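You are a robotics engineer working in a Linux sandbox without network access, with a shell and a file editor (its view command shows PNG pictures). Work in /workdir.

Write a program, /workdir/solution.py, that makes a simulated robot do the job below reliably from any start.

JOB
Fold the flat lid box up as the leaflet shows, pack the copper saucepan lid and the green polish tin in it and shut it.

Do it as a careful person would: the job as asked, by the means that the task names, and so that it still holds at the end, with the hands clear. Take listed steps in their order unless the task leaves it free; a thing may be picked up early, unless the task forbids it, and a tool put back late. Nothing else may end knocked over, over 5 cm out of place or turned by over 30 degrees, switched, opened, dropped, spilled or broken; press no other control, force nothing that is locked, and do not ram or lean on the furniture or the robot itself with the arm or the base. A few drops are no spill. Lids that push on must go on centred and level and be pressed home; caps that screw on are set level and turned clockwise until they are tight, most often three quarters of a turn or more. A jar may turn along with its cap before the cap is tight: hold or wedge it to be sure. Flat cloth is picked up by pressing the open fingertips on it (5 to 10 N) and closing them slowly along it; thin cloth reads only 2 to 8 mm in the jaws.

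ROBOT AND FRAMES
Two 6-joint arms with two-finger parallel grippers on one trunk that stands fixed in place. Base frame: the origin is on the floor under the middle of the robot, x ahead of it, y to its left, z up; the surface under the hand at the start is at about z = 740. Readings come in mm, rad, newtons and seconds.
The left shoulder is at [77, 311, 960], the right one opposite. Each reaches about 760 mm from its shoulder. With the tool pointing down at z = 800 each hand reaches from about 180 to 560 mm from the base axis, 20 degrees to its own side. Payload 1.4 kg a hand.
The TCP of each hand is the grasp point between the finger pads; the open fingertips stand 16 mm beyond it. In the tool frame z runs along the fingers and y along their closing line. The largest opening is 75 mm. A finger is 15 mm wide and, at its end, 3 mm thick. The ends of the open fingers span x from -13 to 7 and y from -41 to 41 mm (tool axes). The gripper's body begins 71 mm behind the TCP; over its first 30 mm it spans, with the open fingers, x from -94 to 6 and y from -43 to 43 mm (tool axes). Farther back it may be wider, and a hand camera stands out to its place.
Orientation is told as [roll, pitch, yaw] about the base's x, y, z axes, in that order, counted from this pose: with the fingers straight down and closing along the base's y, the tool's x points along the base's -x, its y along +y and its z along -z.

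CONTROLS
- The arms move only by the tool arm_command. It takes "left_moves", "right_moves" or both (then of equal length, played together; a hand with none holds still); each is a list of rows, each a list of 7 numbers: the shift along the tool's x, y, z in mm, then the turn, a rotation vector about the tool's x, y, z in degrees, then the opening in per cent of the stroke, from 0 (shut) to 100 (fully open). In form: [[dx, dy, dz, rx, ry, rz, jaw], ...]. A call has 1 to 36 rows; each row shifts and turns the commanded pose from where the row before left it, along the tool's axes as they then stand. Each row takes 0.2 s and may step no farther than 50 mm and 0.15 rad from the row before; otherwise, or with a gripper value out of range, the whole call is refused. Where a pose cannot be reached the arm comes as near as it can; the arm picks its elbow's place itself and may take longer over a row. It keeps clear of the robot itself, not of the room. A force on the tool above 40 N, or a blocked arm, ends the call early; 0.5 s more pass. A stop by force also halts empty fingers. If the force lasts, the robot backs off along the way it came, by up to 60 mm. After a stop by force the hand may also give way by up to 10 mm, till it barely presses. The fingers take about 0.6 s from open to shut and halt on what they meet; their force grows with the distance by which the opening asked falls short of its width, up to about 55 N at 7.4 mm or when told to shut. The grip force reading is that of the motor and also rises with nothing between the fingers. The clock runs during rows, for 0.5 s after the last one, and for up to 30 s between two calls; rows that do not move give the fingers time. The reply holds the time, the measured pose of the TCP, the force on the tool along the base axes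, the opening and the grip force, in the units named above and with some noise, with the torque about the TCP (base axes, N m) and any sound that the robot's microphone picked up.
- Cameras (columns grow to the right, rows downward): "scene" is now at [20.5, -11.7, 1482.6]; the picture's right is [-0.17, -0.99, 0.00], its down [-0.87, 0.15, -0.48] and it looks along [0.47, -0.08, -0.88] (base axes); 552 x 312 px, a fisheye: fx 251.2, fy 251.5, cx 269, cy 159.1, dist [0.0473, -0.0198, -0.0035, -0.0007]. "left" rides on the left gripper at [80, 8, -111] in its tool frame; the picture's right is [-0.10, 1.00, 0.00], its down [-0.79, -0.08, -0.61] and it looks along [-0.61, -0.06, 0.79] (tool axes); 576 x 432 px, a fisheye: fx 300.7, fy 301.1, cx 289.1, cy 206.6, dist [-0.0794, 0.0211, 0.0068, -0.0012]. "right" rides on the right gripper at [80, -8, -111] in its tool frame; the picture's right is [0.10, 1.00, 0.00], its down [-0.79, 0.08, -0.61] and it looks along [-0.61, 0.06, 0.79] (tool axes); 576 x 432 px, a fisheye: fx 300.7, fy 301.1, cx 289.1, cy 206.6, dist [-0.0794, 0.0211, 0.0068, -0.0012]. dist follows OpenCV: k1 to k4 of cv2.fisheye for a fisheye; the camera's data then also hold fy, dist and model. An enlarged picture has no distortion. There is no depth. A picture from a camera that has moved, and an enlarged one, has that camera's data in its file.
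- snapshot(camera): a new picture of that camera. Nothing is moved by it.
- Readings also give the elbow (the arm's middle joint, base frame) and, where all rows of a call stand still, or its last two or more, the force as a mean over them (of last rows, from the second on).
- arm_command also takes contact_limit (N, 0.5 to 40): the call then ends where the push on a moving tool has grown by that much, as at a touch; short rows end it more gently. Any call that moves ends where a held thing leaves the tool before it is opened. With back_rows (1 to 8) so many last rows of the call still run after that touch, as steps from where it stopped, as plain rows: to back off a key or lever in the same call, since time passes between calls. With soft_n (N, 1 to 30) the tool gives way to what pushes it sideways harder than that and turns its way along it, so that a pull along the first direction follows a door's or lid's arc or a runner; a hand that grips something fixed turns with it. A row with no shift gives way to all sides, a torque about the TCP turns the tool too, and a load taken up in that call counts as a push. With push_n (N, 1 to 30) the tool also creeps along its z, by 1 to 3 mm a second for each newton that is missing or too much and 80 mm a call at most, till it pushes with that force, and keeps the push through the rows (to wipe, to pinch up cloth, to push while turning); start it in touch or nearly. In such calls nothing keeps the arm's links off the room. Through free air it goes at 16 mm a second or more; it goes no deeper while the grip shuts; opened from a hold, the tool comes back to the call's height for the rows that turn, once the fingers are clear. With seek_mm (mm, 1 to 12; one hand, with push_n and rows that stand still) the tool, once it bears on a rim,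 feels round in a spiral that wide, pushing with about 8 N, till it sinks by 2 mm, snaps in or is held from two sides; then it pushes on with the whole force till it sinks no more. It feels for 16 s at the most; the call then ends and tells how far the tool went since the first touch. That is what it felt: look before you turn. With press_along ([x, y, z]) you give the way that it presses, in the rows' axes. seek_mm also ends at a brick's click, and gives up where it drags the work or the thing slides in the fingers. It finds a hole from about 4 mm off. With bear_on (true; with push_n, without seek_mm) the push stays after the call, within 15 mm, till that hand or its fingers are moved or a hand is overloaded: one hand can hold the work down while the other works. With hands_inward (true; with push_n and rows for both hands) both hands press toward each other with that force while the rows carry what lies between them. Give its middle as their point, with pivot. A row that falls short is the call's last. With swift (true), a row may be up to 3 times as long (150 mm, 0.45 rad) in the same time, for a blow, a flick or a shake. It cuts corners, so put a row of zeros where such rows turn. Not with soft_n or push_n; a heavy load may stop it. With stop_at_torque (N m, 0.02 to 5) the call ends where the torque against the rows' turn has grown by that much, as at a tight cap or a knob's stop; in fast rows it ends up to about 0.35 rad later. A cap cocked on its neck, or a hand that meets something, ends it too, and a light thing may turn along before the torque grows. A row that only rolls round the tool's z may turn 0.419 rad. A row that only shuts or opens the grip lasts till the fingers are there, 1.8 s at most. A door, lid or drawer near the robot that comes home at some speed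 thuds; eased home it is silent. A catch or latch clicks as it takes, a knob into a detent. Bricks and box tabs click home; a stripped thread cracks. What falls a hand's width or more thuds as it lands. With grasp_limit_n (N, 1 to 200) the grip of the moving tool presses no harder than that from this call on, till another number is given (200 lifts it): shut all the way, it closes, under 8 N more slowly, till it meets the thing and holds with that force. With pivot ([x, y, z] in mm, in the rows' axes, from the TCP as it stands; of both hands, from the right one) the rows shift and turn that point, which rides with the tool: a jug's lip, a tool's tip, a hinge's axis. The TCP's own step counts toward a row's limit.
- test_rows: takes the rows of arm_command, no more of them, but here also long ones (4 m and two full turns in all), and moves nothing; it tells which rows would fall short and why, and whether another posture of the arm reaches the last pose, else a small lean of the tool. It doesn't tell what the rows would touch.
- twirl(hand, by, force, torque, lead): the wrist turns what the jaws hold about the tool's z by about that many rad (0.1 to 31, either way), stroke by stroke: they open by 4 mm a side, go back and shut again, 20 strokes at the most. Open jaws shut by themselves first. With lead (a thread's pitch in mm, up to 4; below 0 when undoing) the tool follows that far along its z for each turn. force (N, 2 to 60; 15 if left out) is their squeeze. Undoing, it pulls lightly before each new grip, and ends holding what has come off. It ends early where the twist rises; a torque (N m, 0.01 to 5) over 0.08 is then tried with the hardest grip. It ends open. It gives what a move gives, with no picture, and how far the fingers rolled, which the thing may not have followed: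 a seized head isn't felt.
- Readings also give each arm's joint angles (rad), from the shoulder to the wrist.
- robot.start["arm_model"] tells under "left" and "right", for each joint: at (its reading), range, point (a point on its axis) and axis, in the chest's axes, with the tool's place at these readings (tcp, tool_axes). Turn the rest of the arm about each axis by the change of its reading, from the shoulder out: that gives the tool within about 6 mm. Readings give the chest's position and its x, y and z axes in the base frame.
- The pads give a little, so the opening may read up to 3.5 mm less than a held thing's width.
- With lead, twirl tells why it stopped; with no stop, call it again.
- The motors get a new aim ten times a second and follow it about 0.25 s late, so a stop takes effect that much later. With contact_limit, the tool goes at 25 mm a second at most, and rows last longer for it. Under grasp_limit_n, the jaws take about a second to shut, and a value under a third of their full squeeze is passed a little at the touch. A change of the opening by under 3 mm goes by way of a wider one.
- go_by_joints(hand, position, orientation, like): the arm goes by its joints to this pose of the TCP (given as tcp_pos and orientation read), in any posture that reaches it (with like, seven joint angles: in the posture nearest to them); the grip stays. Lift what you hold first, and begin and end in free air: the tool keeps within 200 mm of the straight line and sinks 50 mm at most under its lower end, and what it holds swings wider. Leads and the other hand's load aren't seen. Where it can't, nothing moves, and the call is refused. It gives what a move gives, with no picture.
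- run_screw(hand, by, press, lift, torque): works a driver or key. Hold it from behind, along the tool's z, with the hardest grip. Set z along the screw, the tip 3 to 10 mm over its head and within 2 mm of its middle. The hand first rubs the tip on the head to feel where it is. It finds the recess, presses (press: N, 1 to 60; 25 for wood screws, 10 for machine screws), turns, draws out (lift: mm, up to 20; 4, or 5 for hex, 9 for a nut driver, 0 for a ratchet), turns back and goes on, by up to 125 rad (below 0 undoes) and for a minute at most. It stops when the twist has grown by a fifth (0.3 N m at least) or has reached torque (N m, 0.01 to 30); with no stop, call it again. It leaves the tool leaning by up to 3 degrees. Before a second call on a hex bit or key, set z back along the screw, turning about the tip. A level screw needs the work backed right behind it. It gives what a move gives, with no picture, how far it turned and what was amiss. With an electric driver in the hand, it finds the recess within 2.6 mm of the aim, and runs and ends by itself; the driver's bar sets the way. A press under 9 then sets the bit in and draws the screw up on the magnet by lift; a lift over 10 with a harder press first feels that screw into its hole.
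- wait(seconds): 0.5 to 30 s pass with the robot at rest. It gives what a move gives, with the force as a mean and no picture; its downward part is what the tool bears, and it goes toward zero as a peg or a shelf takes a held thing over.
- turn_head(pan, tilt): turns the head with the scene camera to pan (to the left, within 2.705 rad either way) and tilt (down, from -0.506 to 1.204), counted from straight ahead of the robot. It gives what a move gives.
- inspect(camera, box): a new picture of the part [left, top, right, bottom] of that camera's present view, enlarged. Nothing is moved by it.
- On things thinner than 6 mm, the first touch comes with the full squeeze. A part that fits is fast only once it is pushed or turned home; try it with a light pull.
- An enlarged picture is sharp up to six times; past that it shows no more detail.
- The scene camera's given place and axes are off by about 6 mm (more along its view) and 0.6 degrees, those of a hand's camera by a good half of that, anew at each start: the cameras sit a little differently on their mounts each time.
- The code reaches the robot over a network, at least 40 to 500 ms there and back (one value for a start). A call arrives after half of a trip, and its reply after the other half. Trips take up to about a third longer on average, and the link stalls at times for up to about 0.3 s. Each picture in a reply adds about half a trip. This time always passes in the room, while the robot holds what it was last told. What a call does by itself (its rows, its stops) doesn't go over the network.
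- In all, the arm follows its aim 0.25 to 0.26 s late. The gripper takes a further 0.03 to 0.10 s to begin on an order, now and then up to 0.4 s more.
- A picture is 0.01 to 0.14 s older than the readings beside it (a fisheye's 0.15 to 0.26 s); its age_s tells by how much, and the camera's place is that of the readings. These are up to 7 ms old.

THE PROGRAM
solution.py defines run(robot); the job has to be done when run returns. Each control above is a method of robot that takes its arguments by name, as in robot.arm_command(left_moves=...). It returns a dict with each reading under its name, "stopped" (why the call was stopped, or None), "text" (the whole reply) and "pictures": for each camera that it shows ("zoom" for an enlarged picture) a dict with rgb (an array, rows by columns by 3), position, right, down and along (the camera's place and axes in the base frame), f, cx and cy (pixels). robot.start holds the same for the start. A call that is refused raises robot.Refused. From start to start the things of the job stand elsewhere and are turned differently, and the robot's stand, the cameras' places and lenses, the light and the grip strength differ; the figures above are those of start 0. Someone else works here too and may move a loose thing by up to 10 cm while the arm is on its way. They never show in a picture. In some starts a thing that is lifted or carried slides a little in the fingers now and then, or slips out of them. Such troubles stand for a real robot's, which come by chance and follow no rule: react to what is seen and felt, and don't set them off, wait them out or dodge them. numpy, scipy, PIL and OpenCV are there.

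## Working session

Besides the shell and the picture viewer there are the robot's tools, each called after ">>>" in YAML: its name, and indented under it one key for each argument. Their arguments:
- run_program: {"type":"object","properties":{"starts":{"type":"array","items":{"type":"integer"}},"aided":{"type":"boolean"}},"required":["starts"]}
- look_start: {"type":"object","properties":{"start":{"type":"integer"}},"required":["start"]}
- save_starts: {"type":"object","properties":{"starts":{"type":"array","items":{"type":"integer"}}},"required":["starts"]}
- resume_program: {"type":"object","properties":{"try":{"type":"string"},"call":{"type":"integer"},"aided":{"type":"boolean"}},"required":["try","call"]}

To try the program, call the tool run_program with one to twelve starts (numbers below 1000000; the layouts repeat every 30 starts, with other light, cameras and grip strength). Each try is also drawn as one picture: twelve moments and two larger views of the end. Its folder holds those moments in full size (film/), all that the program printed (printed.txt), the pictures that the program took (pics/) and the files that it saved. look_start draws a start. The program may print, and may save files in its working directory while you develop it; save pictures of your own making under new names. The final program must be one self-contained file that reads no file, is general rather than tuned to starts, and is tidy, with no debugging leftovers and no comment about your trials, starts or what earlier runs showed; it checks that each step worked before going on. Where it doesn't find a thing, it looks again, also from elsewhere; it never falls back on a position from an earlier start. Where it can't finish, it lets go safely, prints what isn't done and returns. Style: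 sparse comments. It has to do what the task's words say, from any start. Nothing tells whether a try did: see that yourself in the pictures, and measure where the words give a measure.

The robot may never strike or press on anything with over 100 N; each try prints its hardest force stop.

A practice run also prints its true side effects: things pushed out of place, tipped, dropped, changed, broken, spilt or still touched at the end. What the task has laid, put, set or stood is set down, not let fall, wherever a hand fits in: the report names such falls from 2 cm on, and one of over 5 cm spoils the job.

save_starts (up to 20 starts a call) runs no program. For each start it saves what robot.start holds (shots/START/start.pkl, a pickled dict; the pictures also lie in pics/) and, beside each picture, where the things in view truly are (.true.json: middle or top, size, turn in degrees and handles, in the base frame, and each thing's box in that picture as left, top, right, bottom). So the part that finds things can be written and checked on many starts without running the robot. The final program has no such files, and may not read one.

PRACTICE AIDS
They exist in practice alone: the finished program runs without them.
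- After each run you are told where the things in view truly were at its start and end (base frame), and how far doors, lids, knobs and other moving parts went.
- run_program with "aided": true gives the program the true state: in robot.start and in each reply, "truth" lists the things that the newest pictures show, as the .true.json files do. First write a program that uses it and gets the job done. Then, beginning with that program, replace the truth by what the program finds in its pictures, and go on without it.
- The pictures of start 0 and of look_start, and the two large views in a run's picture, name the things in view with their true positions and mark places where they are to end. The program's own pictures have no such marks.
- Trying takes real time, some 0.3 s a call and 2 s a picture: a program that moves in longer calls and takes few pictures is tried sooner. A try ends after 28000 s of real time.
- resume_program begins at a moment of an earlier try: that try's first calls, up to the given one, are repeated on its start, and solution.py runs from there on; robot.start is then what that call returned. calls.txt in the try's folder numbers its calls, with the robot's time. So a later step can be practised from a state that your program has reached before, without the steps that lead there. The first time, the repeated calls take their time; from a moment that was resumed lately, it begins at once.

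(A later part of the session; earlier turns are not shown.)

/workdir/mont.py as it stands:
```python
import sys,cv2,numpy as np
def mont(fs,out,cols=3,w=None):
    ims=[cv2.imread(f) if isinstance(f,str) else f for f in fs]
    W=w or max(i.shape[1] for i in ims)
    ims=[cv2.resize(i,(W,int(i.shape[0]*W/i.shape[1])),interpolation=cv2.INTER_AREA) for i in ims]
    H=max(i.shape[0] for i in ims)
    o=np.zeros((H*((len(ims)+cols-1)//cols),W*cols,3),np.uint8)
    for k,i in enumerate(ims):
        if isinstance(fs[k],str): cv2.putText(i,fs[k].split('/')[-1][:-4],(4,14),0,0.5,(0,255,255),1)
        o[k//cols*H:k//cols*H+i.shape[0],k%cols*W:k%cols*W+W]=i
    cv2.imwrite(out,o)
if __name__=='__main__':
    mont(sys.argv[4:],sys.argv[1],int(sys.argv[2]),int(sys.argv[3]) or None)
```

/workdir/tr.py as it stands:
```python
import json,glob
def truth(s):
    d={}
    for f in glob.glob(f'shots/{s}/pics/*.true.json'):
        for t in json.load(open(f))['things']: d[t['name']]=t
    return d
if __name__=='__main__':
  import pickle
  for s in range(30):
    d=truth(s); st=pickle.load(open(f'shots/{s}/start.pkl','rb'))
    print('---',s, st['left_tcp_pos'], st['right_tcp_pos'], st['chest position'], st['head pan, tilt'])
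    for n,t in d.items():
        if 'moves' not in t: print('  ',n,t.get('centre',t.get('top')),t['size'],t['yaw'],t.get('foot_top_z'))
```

View /workdir/pics/b.png

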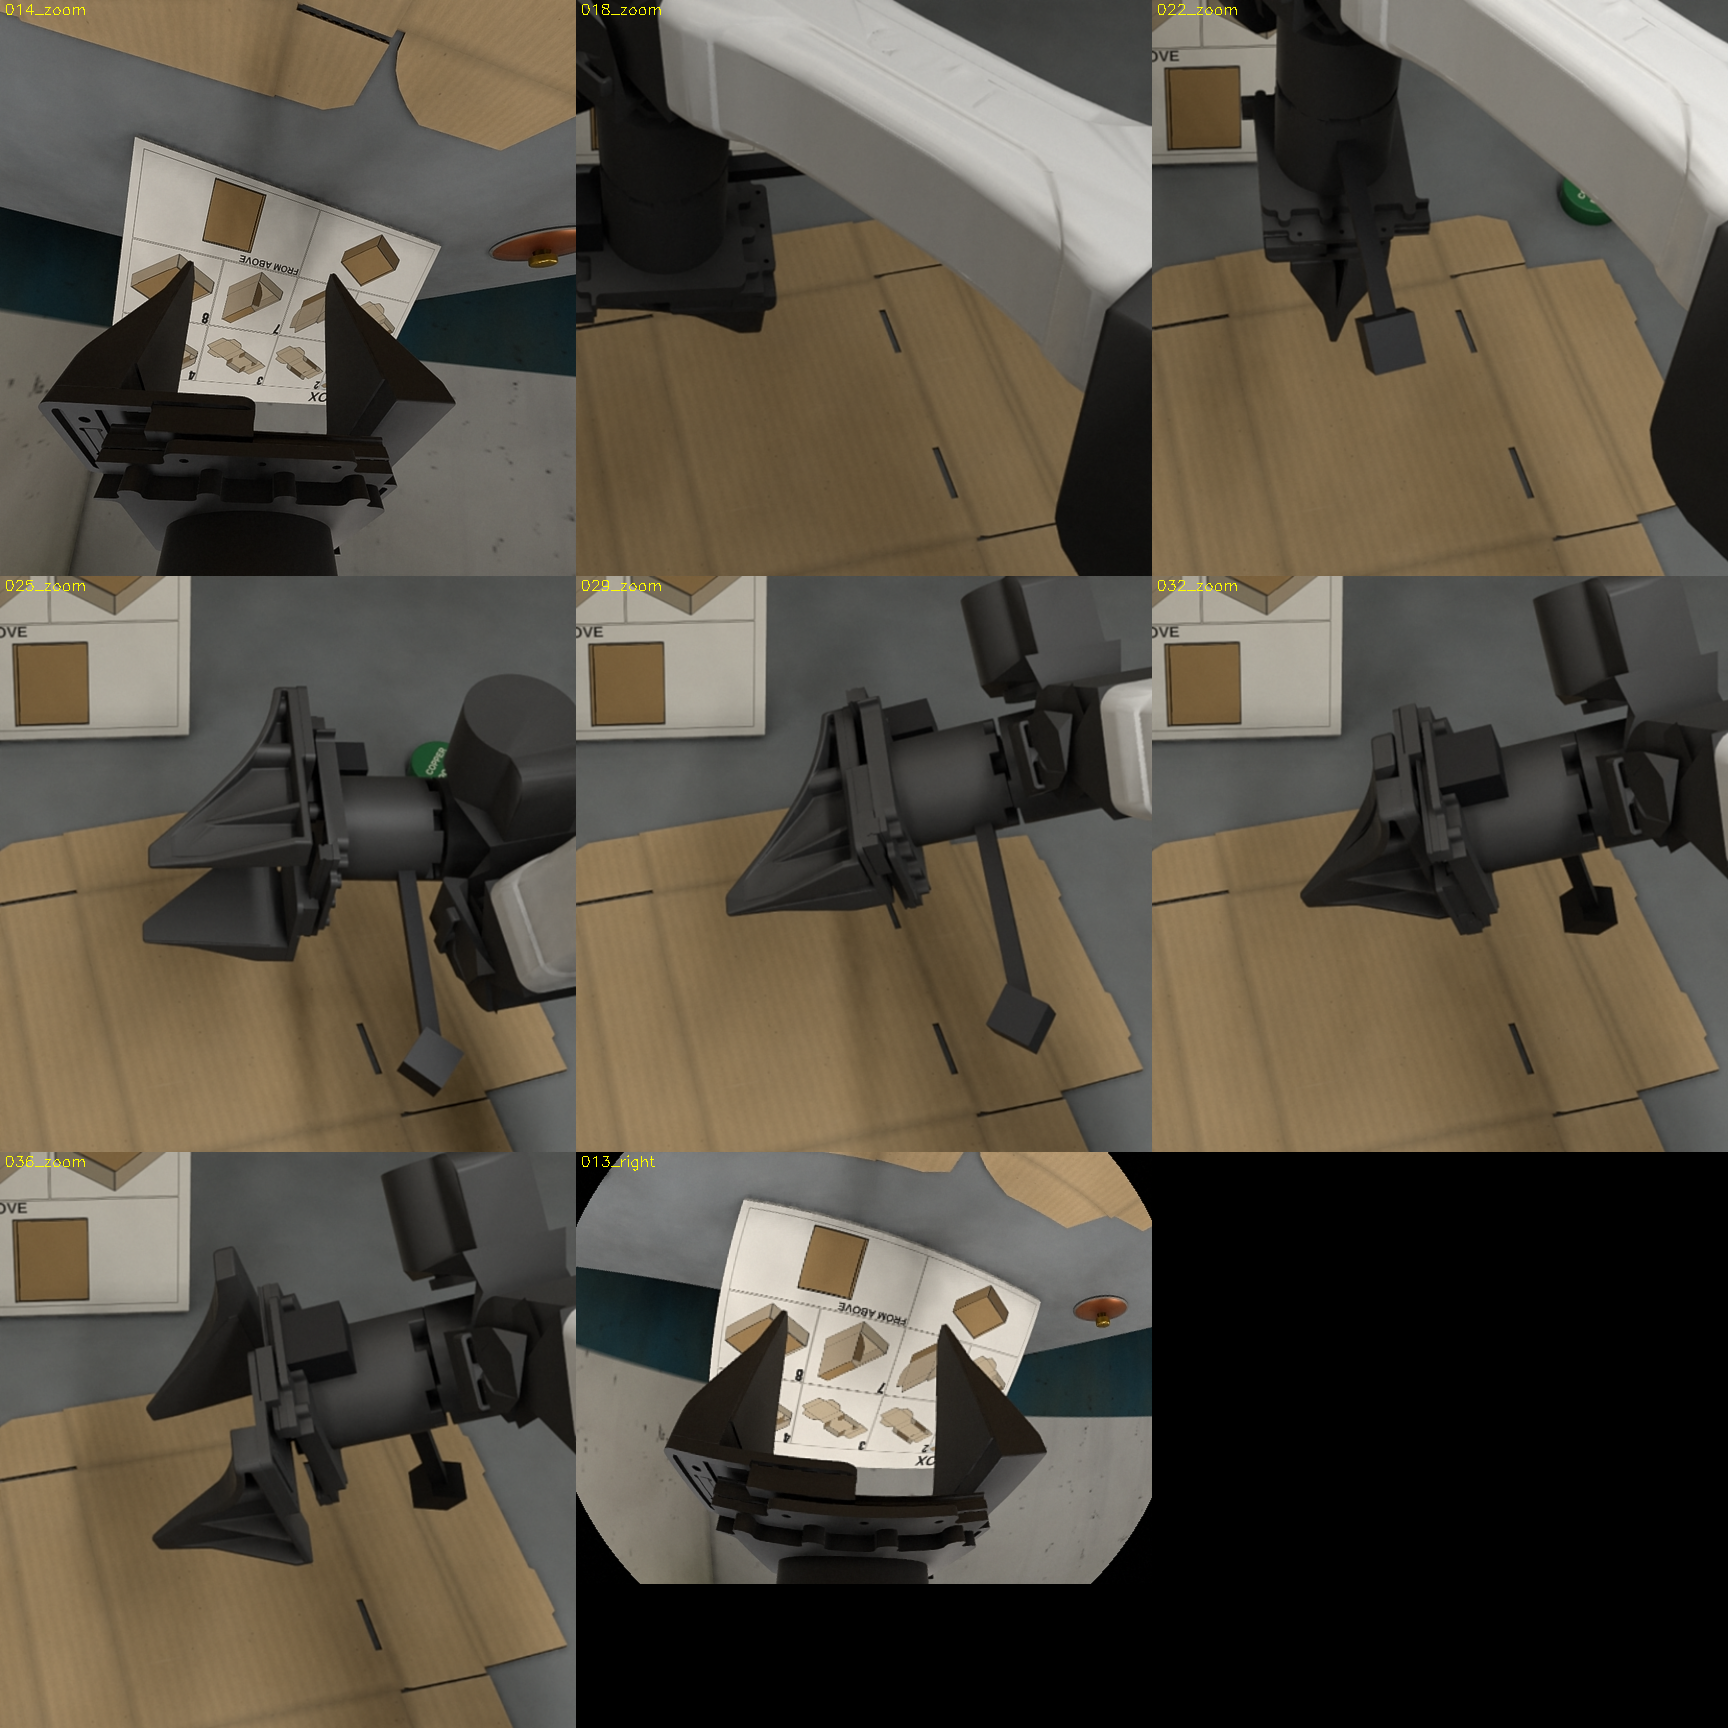

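```bash
cd /workdir; cat > cam.py <<'E'
import numpy as np, cv2, json
def load(f):
    p=json.load(open(f+'.json'))
    for k in ('position','right','down','along'): p[k]=np.array(p[k],float)
    p['rgb']=cv2.imread(f+'.png')[:,:,::-1].copy()
    return p
def proj(p,P):
    d=np.asarray(P,float)-p['position']
    x,y,z=d@p['right'],d@p['down'],d@p['along']
    if p.get('model')=='fisheye':
        r=np.hypot(x,y)+1e-9; th=np.arctan2(r,z); k=p['dist']
        s=th*(1+k[0]*th**2+k[1]*th**4+k[2]*th**6+k[3]*th**8)/r
    else: s=1/z
    return np.stack([p['cx']+p['f']*s*x,p['cy']+p.get('fy',p['f'])*s*y],-1)
def top(p,c,yaw,ur,vr,res=1,z=743):
    u,v=np.meshgrid(np.arange(ur[1],ur[0],-res),np.arange(vr[1],vr[0],-res),indexing='ij')
    P=np.stack([c[0]+u*np.cos(yaw)-v*np.sin(yaw),c[1]+u*np.sin(yaw)+v*np.cos(yaw),u*0+z],-1)
    q=proj(p,P).astype(np.float32)
    return cv2.remap(p['rgb'],q[...,0],q[...,1],cv2.INTER_CUBIC)
E
python3 -c "
import mujoco; print(mujoco.__version__)
from cam import *
from tr import truth
ims=[]
for s in range(30):
    p=load(f'shots/{s}/pics/000_scene')
    im=top(p,(0,0),0,(100,1000),(-750,800),4,740)[:,:,::-1].copy()
    for x in (200,300,400,500,600,700): cv2.line(im,(0,(1000-x)//4),(12,(1000-x)//4),(0,255,255),1);cv2.line(im,(195,(1000-x)//4),(205,(1000-x)//4),(0,0,255),1)
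    cv2.putText(im,str(s),(4,14),0,0.5,(0,255,255),1)
    ims.append(im)
from mont import mont
mont(ims,'pics/a.png',5)
import collections
acc=collections.defaultdict(list)
for s in range(30):
    d=truth(s); c=np.array(d['flat lid box']['centre'])
    far=[np.array(d[n][k])-c for n in ('flat lid box lid flap','flat lid box lid') if n in d for k in ('centre','pivot')]+[c-np.array(d[n][k]) for n in ('flat lid box inner wall','flat lid box wall top') if n in d for k in ('centre','pivot')]
    if not far: continue
    f=sum(far); yaw=np.arctan2(-f[0],f[1]); R=np.array([[np.cos(yaw),np.sin(yaw),0],[-np.sin(yaw),np.cos(yaw),0]])
    for n,t in d.items():
        if 'pivot' in t: acc[n].append(np.r_[R@(t['pivot']-c),R@(t['centre']-c),R@(t['handles'][0]-c) if 'handles' in t else [0,0]])
for n,a in acc.items(): print(n,len(a),np.mean(a,0).round(1))
"; cat runs/003_start0/pics/010_zoom.json
```

```text
3.10.0
flat lid box left front ear 28 [-129.6  -83.3 -129.  -112.6 -118.1 -135.2]
flat lid box left side 25 [-1.015e+02 -1.000e-01 -1.292e+02 -1.000e-01  0.000e+00  0.000e+00]
flat lid box front wall 26 [ 1.000e-01 -8.680e+01  1.000e-01 -1.144e+02  0.000e+00  0.000e+00]
flat lid box wall top 25 [   0.  -141.6    0.  -145.2    0.     0. ]
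flat lid box inner wall 27 [ 0.000e+00 -1.484e+02  1.000e-01 -1.756e+02  0.000e+00 -1.947e+02]
flat lid box left back ear 27 [-129.7   83.2 -129.   112.6 -118.1  135.1]
flat lid box back wall 24 [ 1.000e-01  8.650e+01 -0.000e+00  1.142e+02  0.000e+00  0.000e+00]
flat lid box right front ear 14 [ 129.7  -83.4  129.  -112.7  124.7 -135.4]
flat lid box right side 19 [ 1.016e+02 -1.000e-01  1.291e+02 -2.000e-01  0.000e+00  0.000e+00]
flat lid box lid flap 26 [  0.  304.6   0.  327.6   0.  343.5]
flat lid box left lid wing 26 [ -97.   223.3 -118.3  226.7 -135.8  239.7]
flat lid box right back ear 16 [129.8  83.1 129.2 112.4 124.8 135. ]
flat lid box lid 27 [0.000e+00 1.415e+02 1.000e-01 2.232e+02 0.000e+00 0.000e+00]
flat lid box right lid wing 13 [ 97.2 223.2 118.4 226.5 136.2 239.7]
{"position": [35.9, 0.0, 1499.3], "right": [0.0, -1.0, 0.0], "down": [-0.7528, 0.0, -0.6583], "along": [0.6583, 0.0, -0.7528], "f": 1025.8, "cx": 38.8, "cy": 39.5, "age_s": 0.183}
```

View /workdir/pics/a.png

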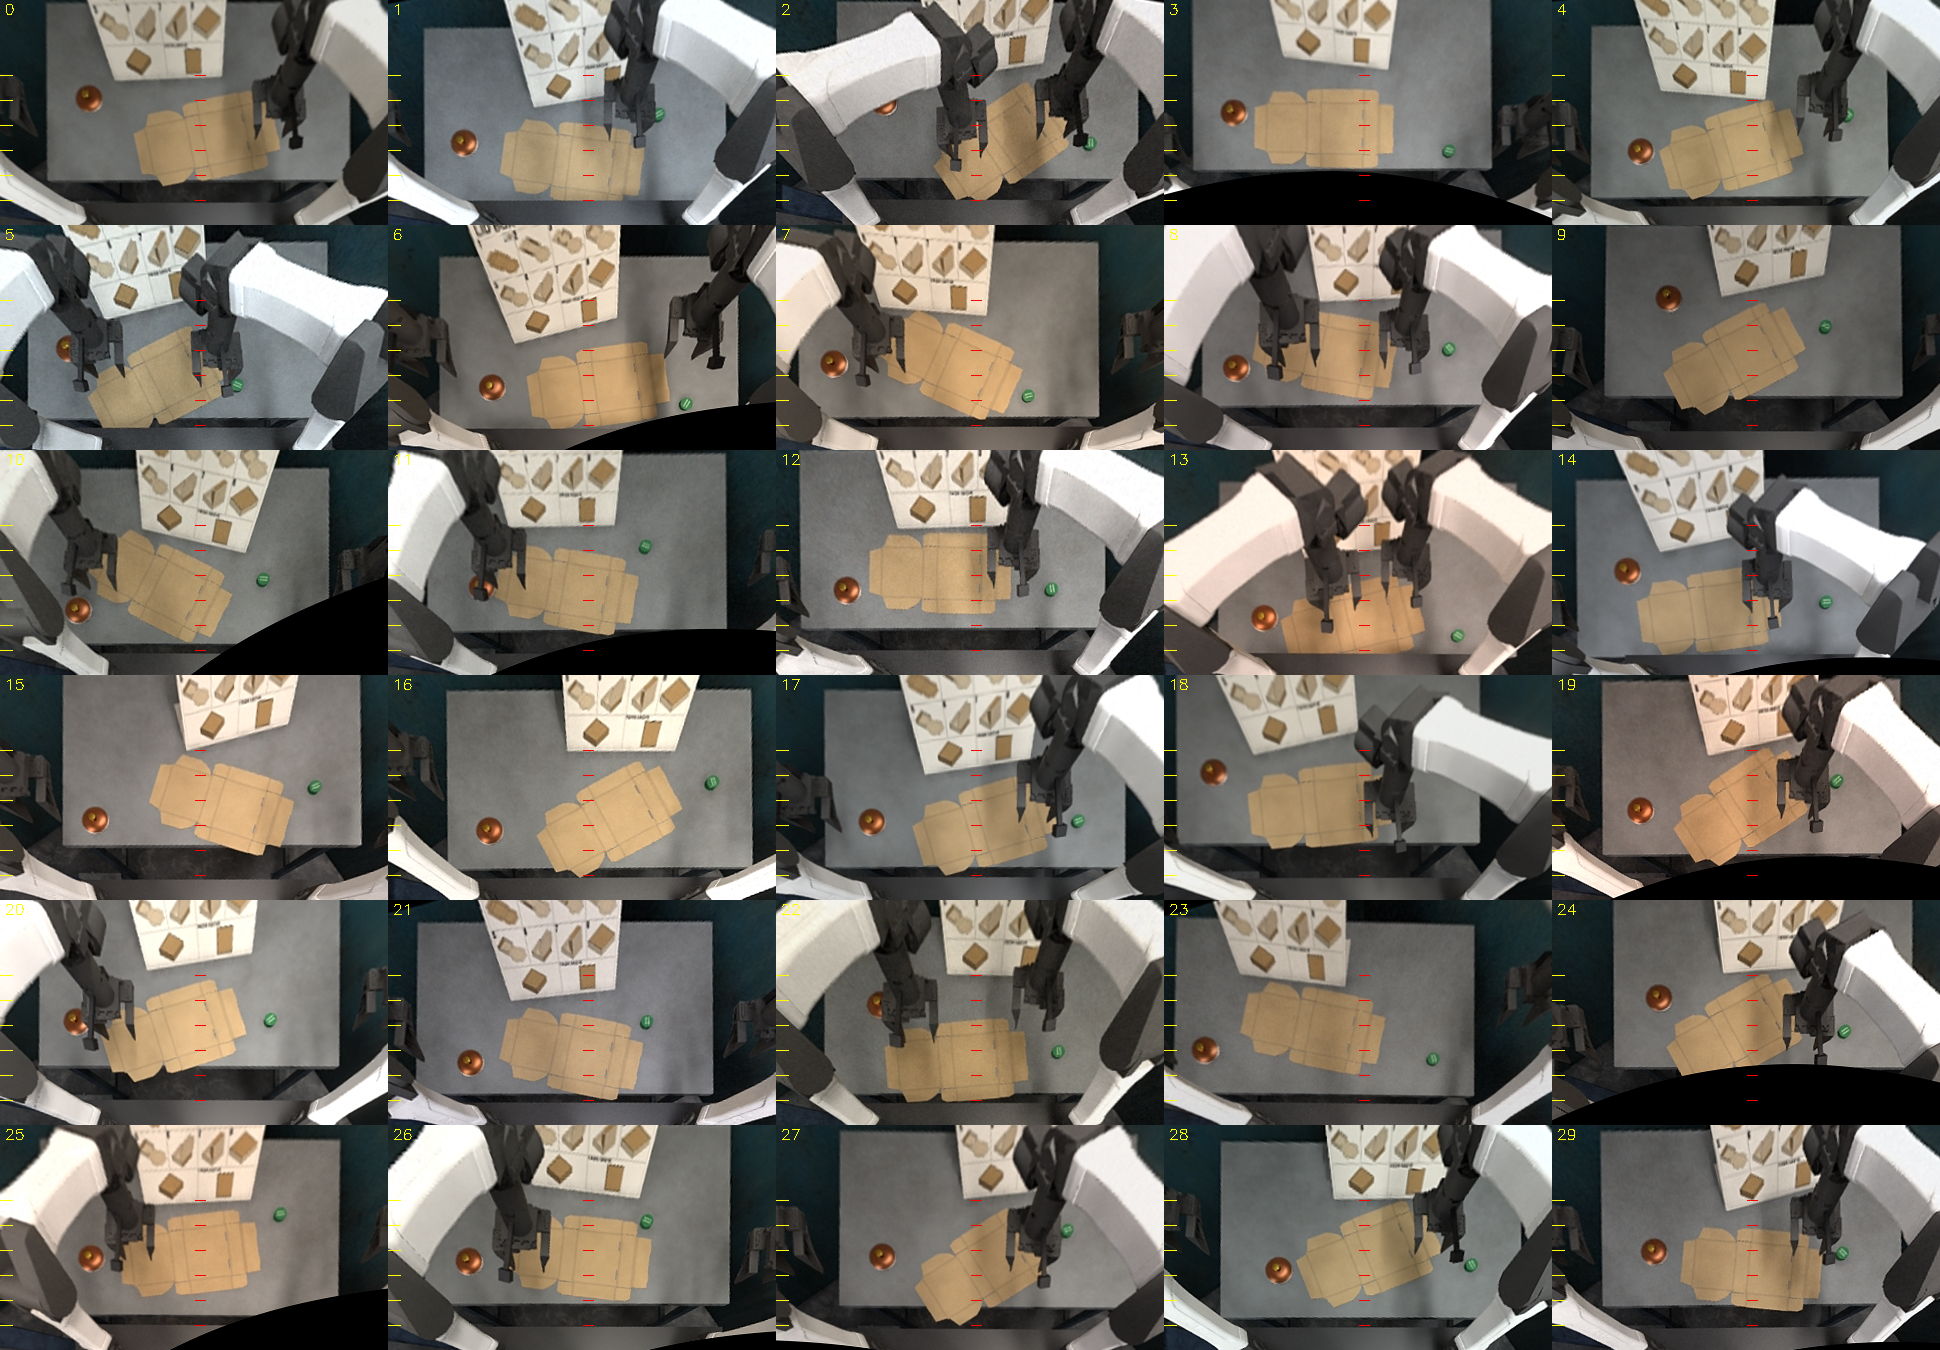

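```bash
cd /workdir; python3 -c "
from cam import *
o=[]
for f,vr in (('010',(-215,80)),('011',(70,365))):
    p=load(f'runs/003_start0/pics/{f}_zoom')
    im=top(p,(452,-106),np.radians(11.4),(-175,175),vr,1/3)[:,:,::-1].copy()
    for u in range(-160,161,20):
        for v in range(-200,361,20):
            x,y=int((vr[1]-v)*3),int((175-u)*3)
            cv2.circle(im,(x,y),2 if u%100==0 and v%100==0 else 1,(255,0,0),-1)
            if u==160: cv2.putText(im,str(v),(x-12,14),0,0.4,(0,255,255),1)
        cv2.putText(im,str(u),(0,y+4),0,0.4,(0,255,255),1)
    o.append(im)
cv2.imwrite('pics/a.png',np.hstack(o))
"
```

```text
(no output)
```

View /workdir/pics/a.png

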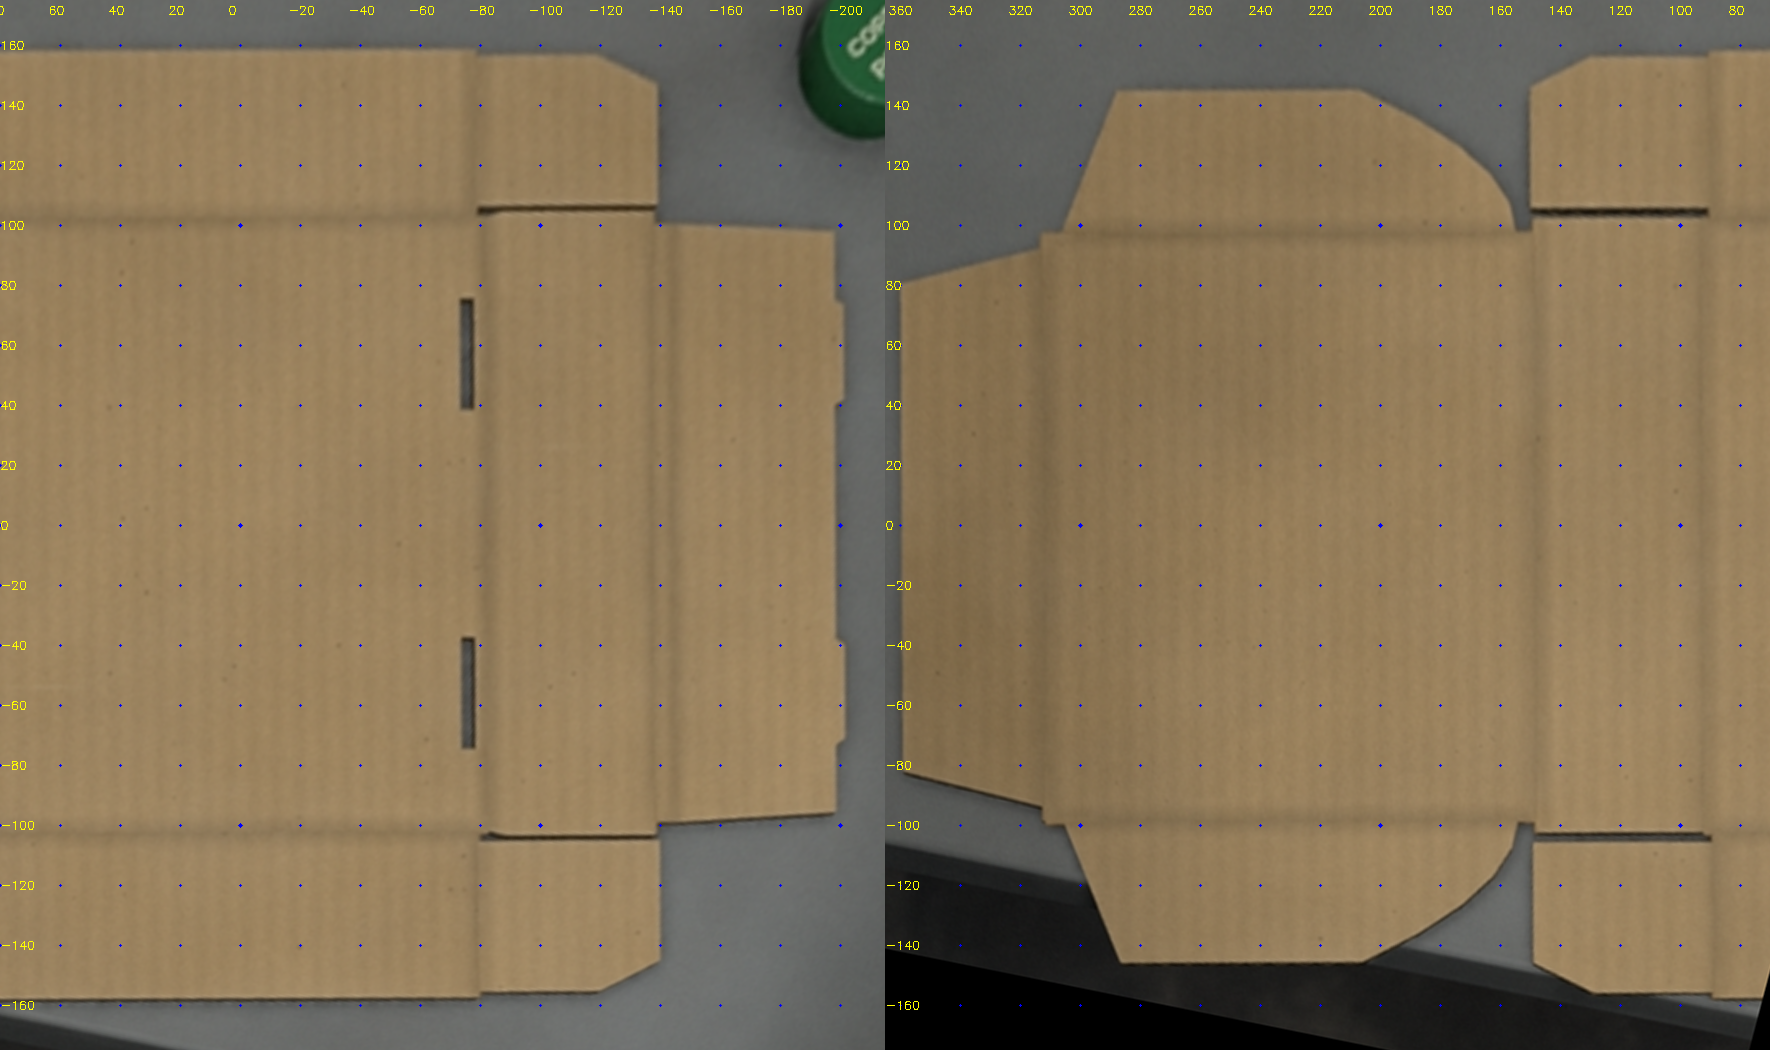

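```bash
mkdir -p /workdir/src; cd /workdir; cat > src/kin.py <<'E'
import math

import cv2
import numpy as np
from scipy.spatial.transform import Rotation as Rot

TABLE = 740.0
HANDS = ('left', 'right')
DOWN = np.diag([-1.0, 1.0, -1.0])
TIP = np.array([0.0, 0.0, 16.0])
LIMITS = np.array([[-2.58, 3.02], [-1.536, 2.059], [0.035, 3.054], [-1.536, 1.536], [0.035, 3.107], [-2.059, 2.059]])


def vec(*a):
    return np.array(a, float)


def unit(v):
    v = np.asarray(v, float)
    return v / np.linalg.norm(v)


def turn(axis, degrees):
    return cv2.Rodrigues(unit(axis) * math.radians(degrees))[0]


def rotvec(R):
    return Rot.from_matrix(R).as_rotvec()


X, Y, Z = np.eye(3)


def wrap(a):
    return (a + math.pi) % (2 * math.pi) - math.pi


def arm_base(hand):
    return vec(60, 300 if hand == 'left' else -300, 960)


def inverse(hand, p, R):
    """Joint angles (right-arm signs) for a TCP pose, and the spare reach in mm."""
    w = p - 166.5 * R[:, 2] - 44.0 * R[:, 0] - arm_base(hand)
    q1 = math.atan2(w[1], w[0])
    out, side = vec(math.cos(q1), math.sin(q1), 0), vec(-math.sin(q1), math.cos(q1), 0)
    pitch = math.atan2(R[:, 2] @ out, R[2, 2]) % (2 * math.pi)
    q5 = math.acos(np.clip(R[:, 2] @ side, -1, 1))
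    r, h = w @ out - 20 - 73.8 * math.sin(pitch), w[2] - 73.8 * math.cos(pitch)
    d = math.hypot(r, h)
    bend = math.acos(np.clip((d * d - 264 ** 2 - 252.2 ** 2) / (2 * 264 * 252.2), -1, 1))
    q2 = math.atan2(r, h) - math.atan2(252.2 * math.sin(bend), 264 + 252.2 * math.cos(bend))
    q3 = bend + 0.2402
    axis5 = math.cos(pitch) * out - math.sin(pitch) * Z
    q6 = math.atan2(-axis5 @ R[:, 1], axis5 @ R[:, 0])
    return vec(q1, q2, q3, wrap(pitch - q2 - q3), q5, q6), 516.2 - d


def forward(hand, q):
    """TCP pose, joint points and joint axes."""
    out, side = vec(math.cos(q[0]), math.sin(q[0]), 0), vec(-math.sin(q[0]), math.cos(q[0]), 0)

    def ray(a):
        return math.sin(a) * out + math.cos(a) * Z
    pitch = q[1] + q[2] + q[3]
    pts = [arm_base(hand)]
    for step in (20 * out, 264 * ray(q[1]), 252.2 * ray(q[1] + q[2] - 0.2402), 73.8 * ray(pitch), 0 * Z):
        pts.append(pts[-1] + step)
    axis5 = ray(pitch + math.pi / 2)
    z = math.sin(q[4]) * ray(pitch) + math.cos(q[4]) * side
    x = math.cos(q[5]) * axis5 + math.sin(q[5]) * np.cross(z, axis5)
    R = np.column_stack([x, np.cross(z, x), z])
    return pts[-1] + 166.5 * z + 44.0 * x, R, np.array(pts), np.array([Z, side, side, side, axis5, z])


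def joints_of(reply, hand):
    q = np.delete(np.array(reply[hand + '_joint angles'], float), 2)
    if hand == 'left':
        q[0], q[4], q[5] = -q[0], math.pi - q[4], -q[5]
    return q


def pose_of(reply, hand):
    R = Rot.from_euler('xyz', reply[hand + '_orientation']).as_matrix() @ DOWN
    return np.array(reply[hand + '_tcp_pos'], float), R
E
cd src; python3 -c "
from kin import *
import pickle
np.set_printoptions(precision=3,suppress=True)
for s in range(3):
  st=pickle.load(open(f'../shots/{s}/start.pkl','rb'))
  for h in HANDS:
    p,R=pose_of(st,h); q=joints_of(st,h); f=forward(h,q)
    print(inverse(h,p,R)[0]-q, f[0]-p, rotvec(f[1]@R.T))
for p,o,j in (([399.2, -60.2, 949.1],[0.027, -1.204, 1.548],[0.286, 0.241, 0.0, 2.007, 0.265, 0.457, -0.881]),([400.0, -60.3, 949.0],[1.567, 0.006, -0.002],[0.188, 0.675, 0.0, 2.157, -1.246, 0.192, 1.56]),([400.0, -59.9, 949.6],[0.0, 0.0, 1.569],[0.696, 0.714, 0.0, 0.979, 1.45, 1.571, -0.873])):
    st={'right_tcp_pos':p,'right_orientation':o,'right_joint angles':j};h='right'
    p,R=pose_of(st,h); q=joints_of(st,h); f=forward(h,q)
    print(inverse(h,p,R)[0]-q, f[0]-p, rotvec(f[1]@R.T))
"
```

```text
[-0.001  0.002 -0.001 -0.001  0.    -0.001] [-0.566  0.027  0.378] [0. 0. 0.]
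[ 0.    -0.001  0.003 -0.001  0.001  0.001] [0.455 0.076 0.279] [ 0.001 -0.     0.001]
[-0.002  0.002 -0.     0.001 -0.    -0.002] [-0.291  0.526  0.46 ] [ 0.001 -0.002  0.   ]
[-0.001  0.     0.001  0.    -0.    -0.001] [0.162 0.26  0.202] [ 0.    -0.001 -0.   ]
[-0.001  0.001 -0.    -0.     0.001  0.   ] [0.174 0.304 0.161] [ 0.    -0.001  0.001]
[ 0.001 -0.001 -0.    -0.     0.001  0.002] [-0.067 -0.307 -0.281] [0.    0.002 0.001]
[ 0.     0.001 -0.002  0.006  0.    -0.004] [0.26  0.151 0.312] [ 0.002 -0.001 -0.001]
[ 0.     0.001 -0.     0.004 -0.002 -0.003] [ 0.323 -0.036  0.649] [ 0.001 -0.002 -0.002]
[-0.    -0.001 -0.002  0.001 -0.    -0.   ] [-0.1   -0.1   -0.646] [-0.001  0.001  0.   ]
```

```bash
cd /workdir; cat > src/dev.py <<'E'


import pickle, time as _time
np.set_printoptions(precision=1, suppress=True, linewidth=200)


class Logged:
    def __init__(self, robot):
        self._r = robot; self.start = robot.start; self.Refused = robot.Refused; self.log = []; self.n = 0; self.t0 = _time.time()

    def __getattr__(self, name):
        def f(**kw):
            r = getattr(self._r, name)(**kw)
            self.n += 1
            self.log.append((name, kw, {k: v for k, v in r.items()}))
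            return r
        return f

    def save(self):
        pickle.dump(self.log, open('log.pkl', 'wb'))
        print('real time', _time.time() - self.t0, 'calls', self.n)
E
cat > src/mot0.py <<'E'


class Arms:
    def __init__(self, robot):
        self.robot = robot
        self.now = robot.start if 'left_tcp_pos' in robot.start else robot.wait(seconds=0.5)
        self.cmd = {h: pose_of(self.now, h) for h in HANDS}
        self.jaw = {h: 100.0 for h in HANDS}

    def pose(self, h):
        return pose_of(self.now, h)

    def go(self, h, p, R, jaw=None, step=40, still=0, **kw):
        p0, R0 = self.cmd[h]
        if jaw is not None: self.jaw[h] = jaw
        rv = rotvec(R0.T @ R)
        n = max(1, math.ceil(max(np.linalg.norm(p - p0) / step, np.linalg.norm(rv) / 0.14)))
        rows = []
        for i in range(n):
            Ri = R0 @ Rot.from_rotvec(rv * i / n).as_matrix()
            rows.append([*map(float, Ri.T @ (p - p0) / n), *map(float, np.degrees(rv / n)), self.jaw[h]])
        rows += [[0, 0, 0, 0, 0, 0, self.jaw[h]]] * still
        self.now = self.robot.arm_command(**{h + '_moves': rows}, **kw)
        self.cmd[h] = (p, R)
        q, S = self.pose(h)
        print(self.robot.n, h, 'cmd', p, 'err', q - p, np.degrees(rotvec(S @ R.T)), 'F', self.now[h + '_ft_force'], self.now.get(h + '_mean force'), self.now['stopped'] or '')
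E
cat > exp.py <<'E'


def run(robot):
    robot = Logged(robot)
    a = Arms(robot)
    a.go('left', vec(250, 450, 950), DOWN, 0)
    h = 'right'
    R = turn(Z, 40) @ DOWN
    a.go(h, vec(360, -30, 800), R, 0)
    for i in range(3): a.go(h, vec(360, -30, 800), R)
    for z in (780, 775, 770, 767, 764, 761, 758, 755, 752, 749, 746, 746, 746, 746, 749, 752, 755, 758, 761, 764, 770, 800):
        a.go(h, vec(360, -30, z), R, still=2)
    for d in (1, 2, 3, 4, 5, 6, 8, 10, 9, 8, 7, 6, 5, 4, 2, 0):
        a.go(h, vec(360, -30 + d, 800), R)
    a.go(h, vec(360, -30, 740), R, contact_limit=5)
    print(a.now['text'])
    a.cmd[h] = (a.pose(h)[0], R)
    a.go(h, a.cmd[h][0], R, still=2)
    a.go(h, a.cmd[h][0] + 40 * Z, R, still=2)
    robot.save()
E
cat src/kin.py src/dev.py src/mot0.py exp.py > solution.py
```

```text
(no output)
```

>>> run_program:
  starts: [22]
  aided: true

```text
start 22: the program ran to its end; ended at 48 s after 46 calls; force stops 0; side effects: none; picture: runs/005_start22/film.png
truly, at the start (base frame, mm): flat lid box middle [360.0, 1.0, 741.0], turned 5.0 degrees; copper saucepan lid middle [578.0, 376.0, 755.0], turned 148.0 degrees; flat lid box inside top [360.0, 2.0, 743.0], turned 5.0 degrees; green polish tin middle [387.0, -323.0, 749.0], turned -176.0 degrees; flat lid box wall top middle [372.0, -144.0, 741.0], turned to -0.0 degrees (shut 90.0, open 0.0); flat lid box inner wall middle [375.0, -174.0, 741.0], turned to -0.0 degrees (shut 90.0, open 0.0); flat lid box front wall middle [370.0, -113.0, 741.0], turned to -0.0 degrees (shut 90.0, open 0.0); flat lid box left front ear middle [241.0, -122.0, 741.0], turned to -0.0 degrees (shut 90.0, open 0.0); flat lid box back wall middle [351.0, 115.0, 741.0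], turned to -0.0 degrees (shut 90.0, open 0.0); flat lid box lid middle [342.0, 223.0, 741.0], turned to 0.0 degrees (shut 90.0, open 0.0); flat lid box right front ear middle [498.0, -101.0, 741.0], turned to -0.0 degrees (shut 90.0, open 0.0); flat lid box left back ear middle [222.0, 102.0, 741.0], turned to 0.0 degrees (shut 90.0, open 0.0); flat lid box left lid wing middle [224.0, 217.0, 741.0], turned to 0.0 degrees (shut 90.0, open 0.0); flat lid box left side middle [231.0, -10.0, 741.0], turned to -0.0 degrees (shut 90.0, open 0.0); flat lid box right back ear middle [480.0, 123.0, 741.0], turned to 0.0 degrees (shut 90.0, open 0.0); flat lid box right lid wing middle [460.0, 236.0, 741.0], turned to 0.0 degrees (shut 90.0, open 0.0)
truly, at the end (base frame, mm): flat lid box middle [360.0, 1.0, 741.0], turned 5.0 degrees; copper saucepan lid middle [578.0, 376.0, 755.0], turned 148.0 degrees; flat lid box inside top [360.0, 2.0, 743.0], turned 5.0 degrees; green polish tin middle [387.0, -323.0, 749.0], turned -176.0 degrees; flat lid box front wall middle [370.0, -113.0, 742.0], turned to 0.0 degrees (shut 90.0, open 0.0); flat lid box wall top middle [372.0, -144.0, 742.0], turned to -0.0 degrees (shut 90.0, open 0.0); flat lid box left side middle [231.0, -10.0, 742.0], turned to 0.0 degrees (shut 90.0, open 0.0); flat lid box right side middle [489.0, 11.0, 742.0], turned to 0.0 degrees (shut 90.0, open 0.0); flat lid box inner wall middle [375.0, -174.0, 742.0], turned to -0.0 degrees (shut 90.0, open 0.0); flat lid box back wall middle [351.0, 115.0, 742.0], turned to 0.0 degrees (shut 90.0, open 0.0); flat lid box left front ear middle [241.0, -122.0, 742.0], turned to 0.0 degrees (shut 90.0, open 0.0); flat lid box right front ear middle [498.0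, -101.0, 742.0], turned to 0.0 degrees (shut 90.0, open 0.0); flat lid box left back ear middle [222.0, 102.0, 742.0], turned to 0.0 degrees (shut 90.0, open 0.0); flat lid box right back ear middle [480.0, 123.0, 742.0], turned to 0.0 degrees (shut 90.0, open 0.0); flat lid box lid flap middle [333.0, 327.0, 741.0], turned to 0.0 degrees (shut 90.0, open 0.0); flat lid box lid middle [342.0, 223.0, 742.0], turned to -0.0 degrees (shut 90.0, open 0.0)
truly, parts that move: flat lid box wall top turns from 90 (shut) to 0 (open) degrees: -0 at the start, -0 to -0 on the way, -0 at the end; flat lid box inner wall turns from 90 (shut) to 0 (open) degrees: -0 at the start, -0 to -0 on the way, -0 at the end; flat lid box front wall turns from 90 (shut) to 0 (open) degrees: -0 at the start, -0 to -0 on the way, 0 at the end; flat lid box left front ear turns from 90 (shut) to 0 (open) degrees: -0 at the start, -0 to -0 on the way, 0 at the end; flat lid box back wall turns from 90 (shut) to 0 (open) degrees: -0 at the start, -0 to -0 on the way, 0 at the end; flat lid box lid turns from 90 (shut) to 0 (open) degrees: 0 at the start, 0 to 0 on the way, -0 at the end; flat lid box right front ear turns from 90 (shut) to 0 (open) degrees: -0 at the start, -0 to -0 on the way, 0 at the end; flat lid box left back ear turns from 90 (shut) to 0 (open) degrees: 0 at the start, 0 to 0 on the way, 0 at the end
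-0.2  0.3] F [-4.5, -5.9, 0.7] None 
33 right cmd [360. -24. 800.] err [ 0.1 -0.1  1.2] [ 0.4 -0.2  0.4] F [-3.8, -3.8, 0.5] None 
34 right cmd [360. -22. 800.] err [-0.2  0.6  0.9] [ 0.5 -0.3  0.4] F [-3.9, -4.0, 1.2] None 
35 right cmd [360. -20. 800.] err [0.2 0.1 2.2] [ 0.5 -0.3  0.4] F [-5.0, -4.8, 0.1] None 
36 right cmd [360. -21. 800.] err [-0.6  0.4  1.7] [ 0.3 -0.1  0.4] F [1.8, 2.1, 0.0] None 
37 right cmd [360. -22. 800.] err [-0.8  1.   1.3] [ 0.3 -0.1  0.4] F [1.4, 1.5, 0.7] None 
38 right cmd [360. -23. 800.] err [-2.2  0.1 -0.1] [0.2 0.1 0.3] F [3.6, 2.3, -1.5] None 
39 right cmd [360. -24. 800.] err [-1.2  0.4 -0.1] [0.2 0.1 0.2] F [2.2, 3.5, 0.0] None 
40 right cmd [360. -25. 800.] err [-2.2  0.3 -0.7] [0.  0.2 0.1] F [4.3, 4.0, -0.5] None 
41 right cmd [360. -26. 800.] err [-2.1  0.  -0.7] [ 0.1  0.3 -0. ] F [4.8, 5.0, -1.1] None 
42 right cmd [360. -28. 800.] err [-2.1  0.1 -0.8] [-0.   0.2 -0. ] F [4.2, 4.0, -0.6] None 
43 right cmd [360. -30. 800.] err [-1.8  0.3 -0.3] [-0.   0.2 -0. ] F [3.5, 4.5, -1.6] None 
44 right cmd [360. -30. 740.] err [-1.2  1.3 36.2] [ 0.1  0.2 -0. ] F [-0.2, 0.8, -2.2] None stopped in row 2 (right hand): the force on the tool changed by as much as was asked; the commanded pose now lies on the row's line, as far along as the tool got
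time: 45.8
left_tcp_pos: [246.0, 451.4, 951.9]
left_orientation: [0.007, 0.0, 0.005]
left_ft_force: [0.2, -0.1, 0.5]
left_moment: [0.0, 0.0, 0.05]
left_opening: 0.0
left_gripper_force: 38.6
left_joint angles: [-0.578, 0.017, 0.0, 1.922, 1.201, 1.578, -0.574]
left_elbow: [80.1, 313.1, 1224.0]
right_tcp_pos: [358.8, -28.7, 776.2]
right_orientation: [0.004, 0.002, 0.698]
right_ft_force: [-0.2, 0.8, -2.2]
right_moment: [0.01, 0.0, 0.02]
right_opening: 0.0
right_gripper_force: 39.1
right_joint angles: [0.733, 0.873, 0.0, 1.403, 0.867, 1.567, 0.033]
right_elbow: [224.8, -151.2, 1130.1]
right joints allow a turn about the tool's z of: [2.094, -2.094]
chest position: [-0.2, -0.1, 960.2]
chest axes: [[1.0, 0.0, 0.0], [0.0, 1.0, 0.0], [0.0, 0.0, 1.0]]
head pan, tilt: [-0.154, 1.133]
stopped in row 2 (right hand): the force on the tool changed by as much as was asked; the commanded pose now lies on the row's line, as far along as the tool got
45 right cmd [358.8 -28.7 776.2] err [0.1 0.  0.1] [ 0.1  0.2 -0. ] F [0.2, 0.8, -1.7] [0.26, 0.51, -2.17] 
46 right cmd [358.8 -28.7 816.2] err [0.8 1.7 0.4] [0.2 0.1 0.1] F [0.4, -0.1, -2.5] [0.18, 0.18, -2.1] 
real time 42.900595903396606 calls 46
```

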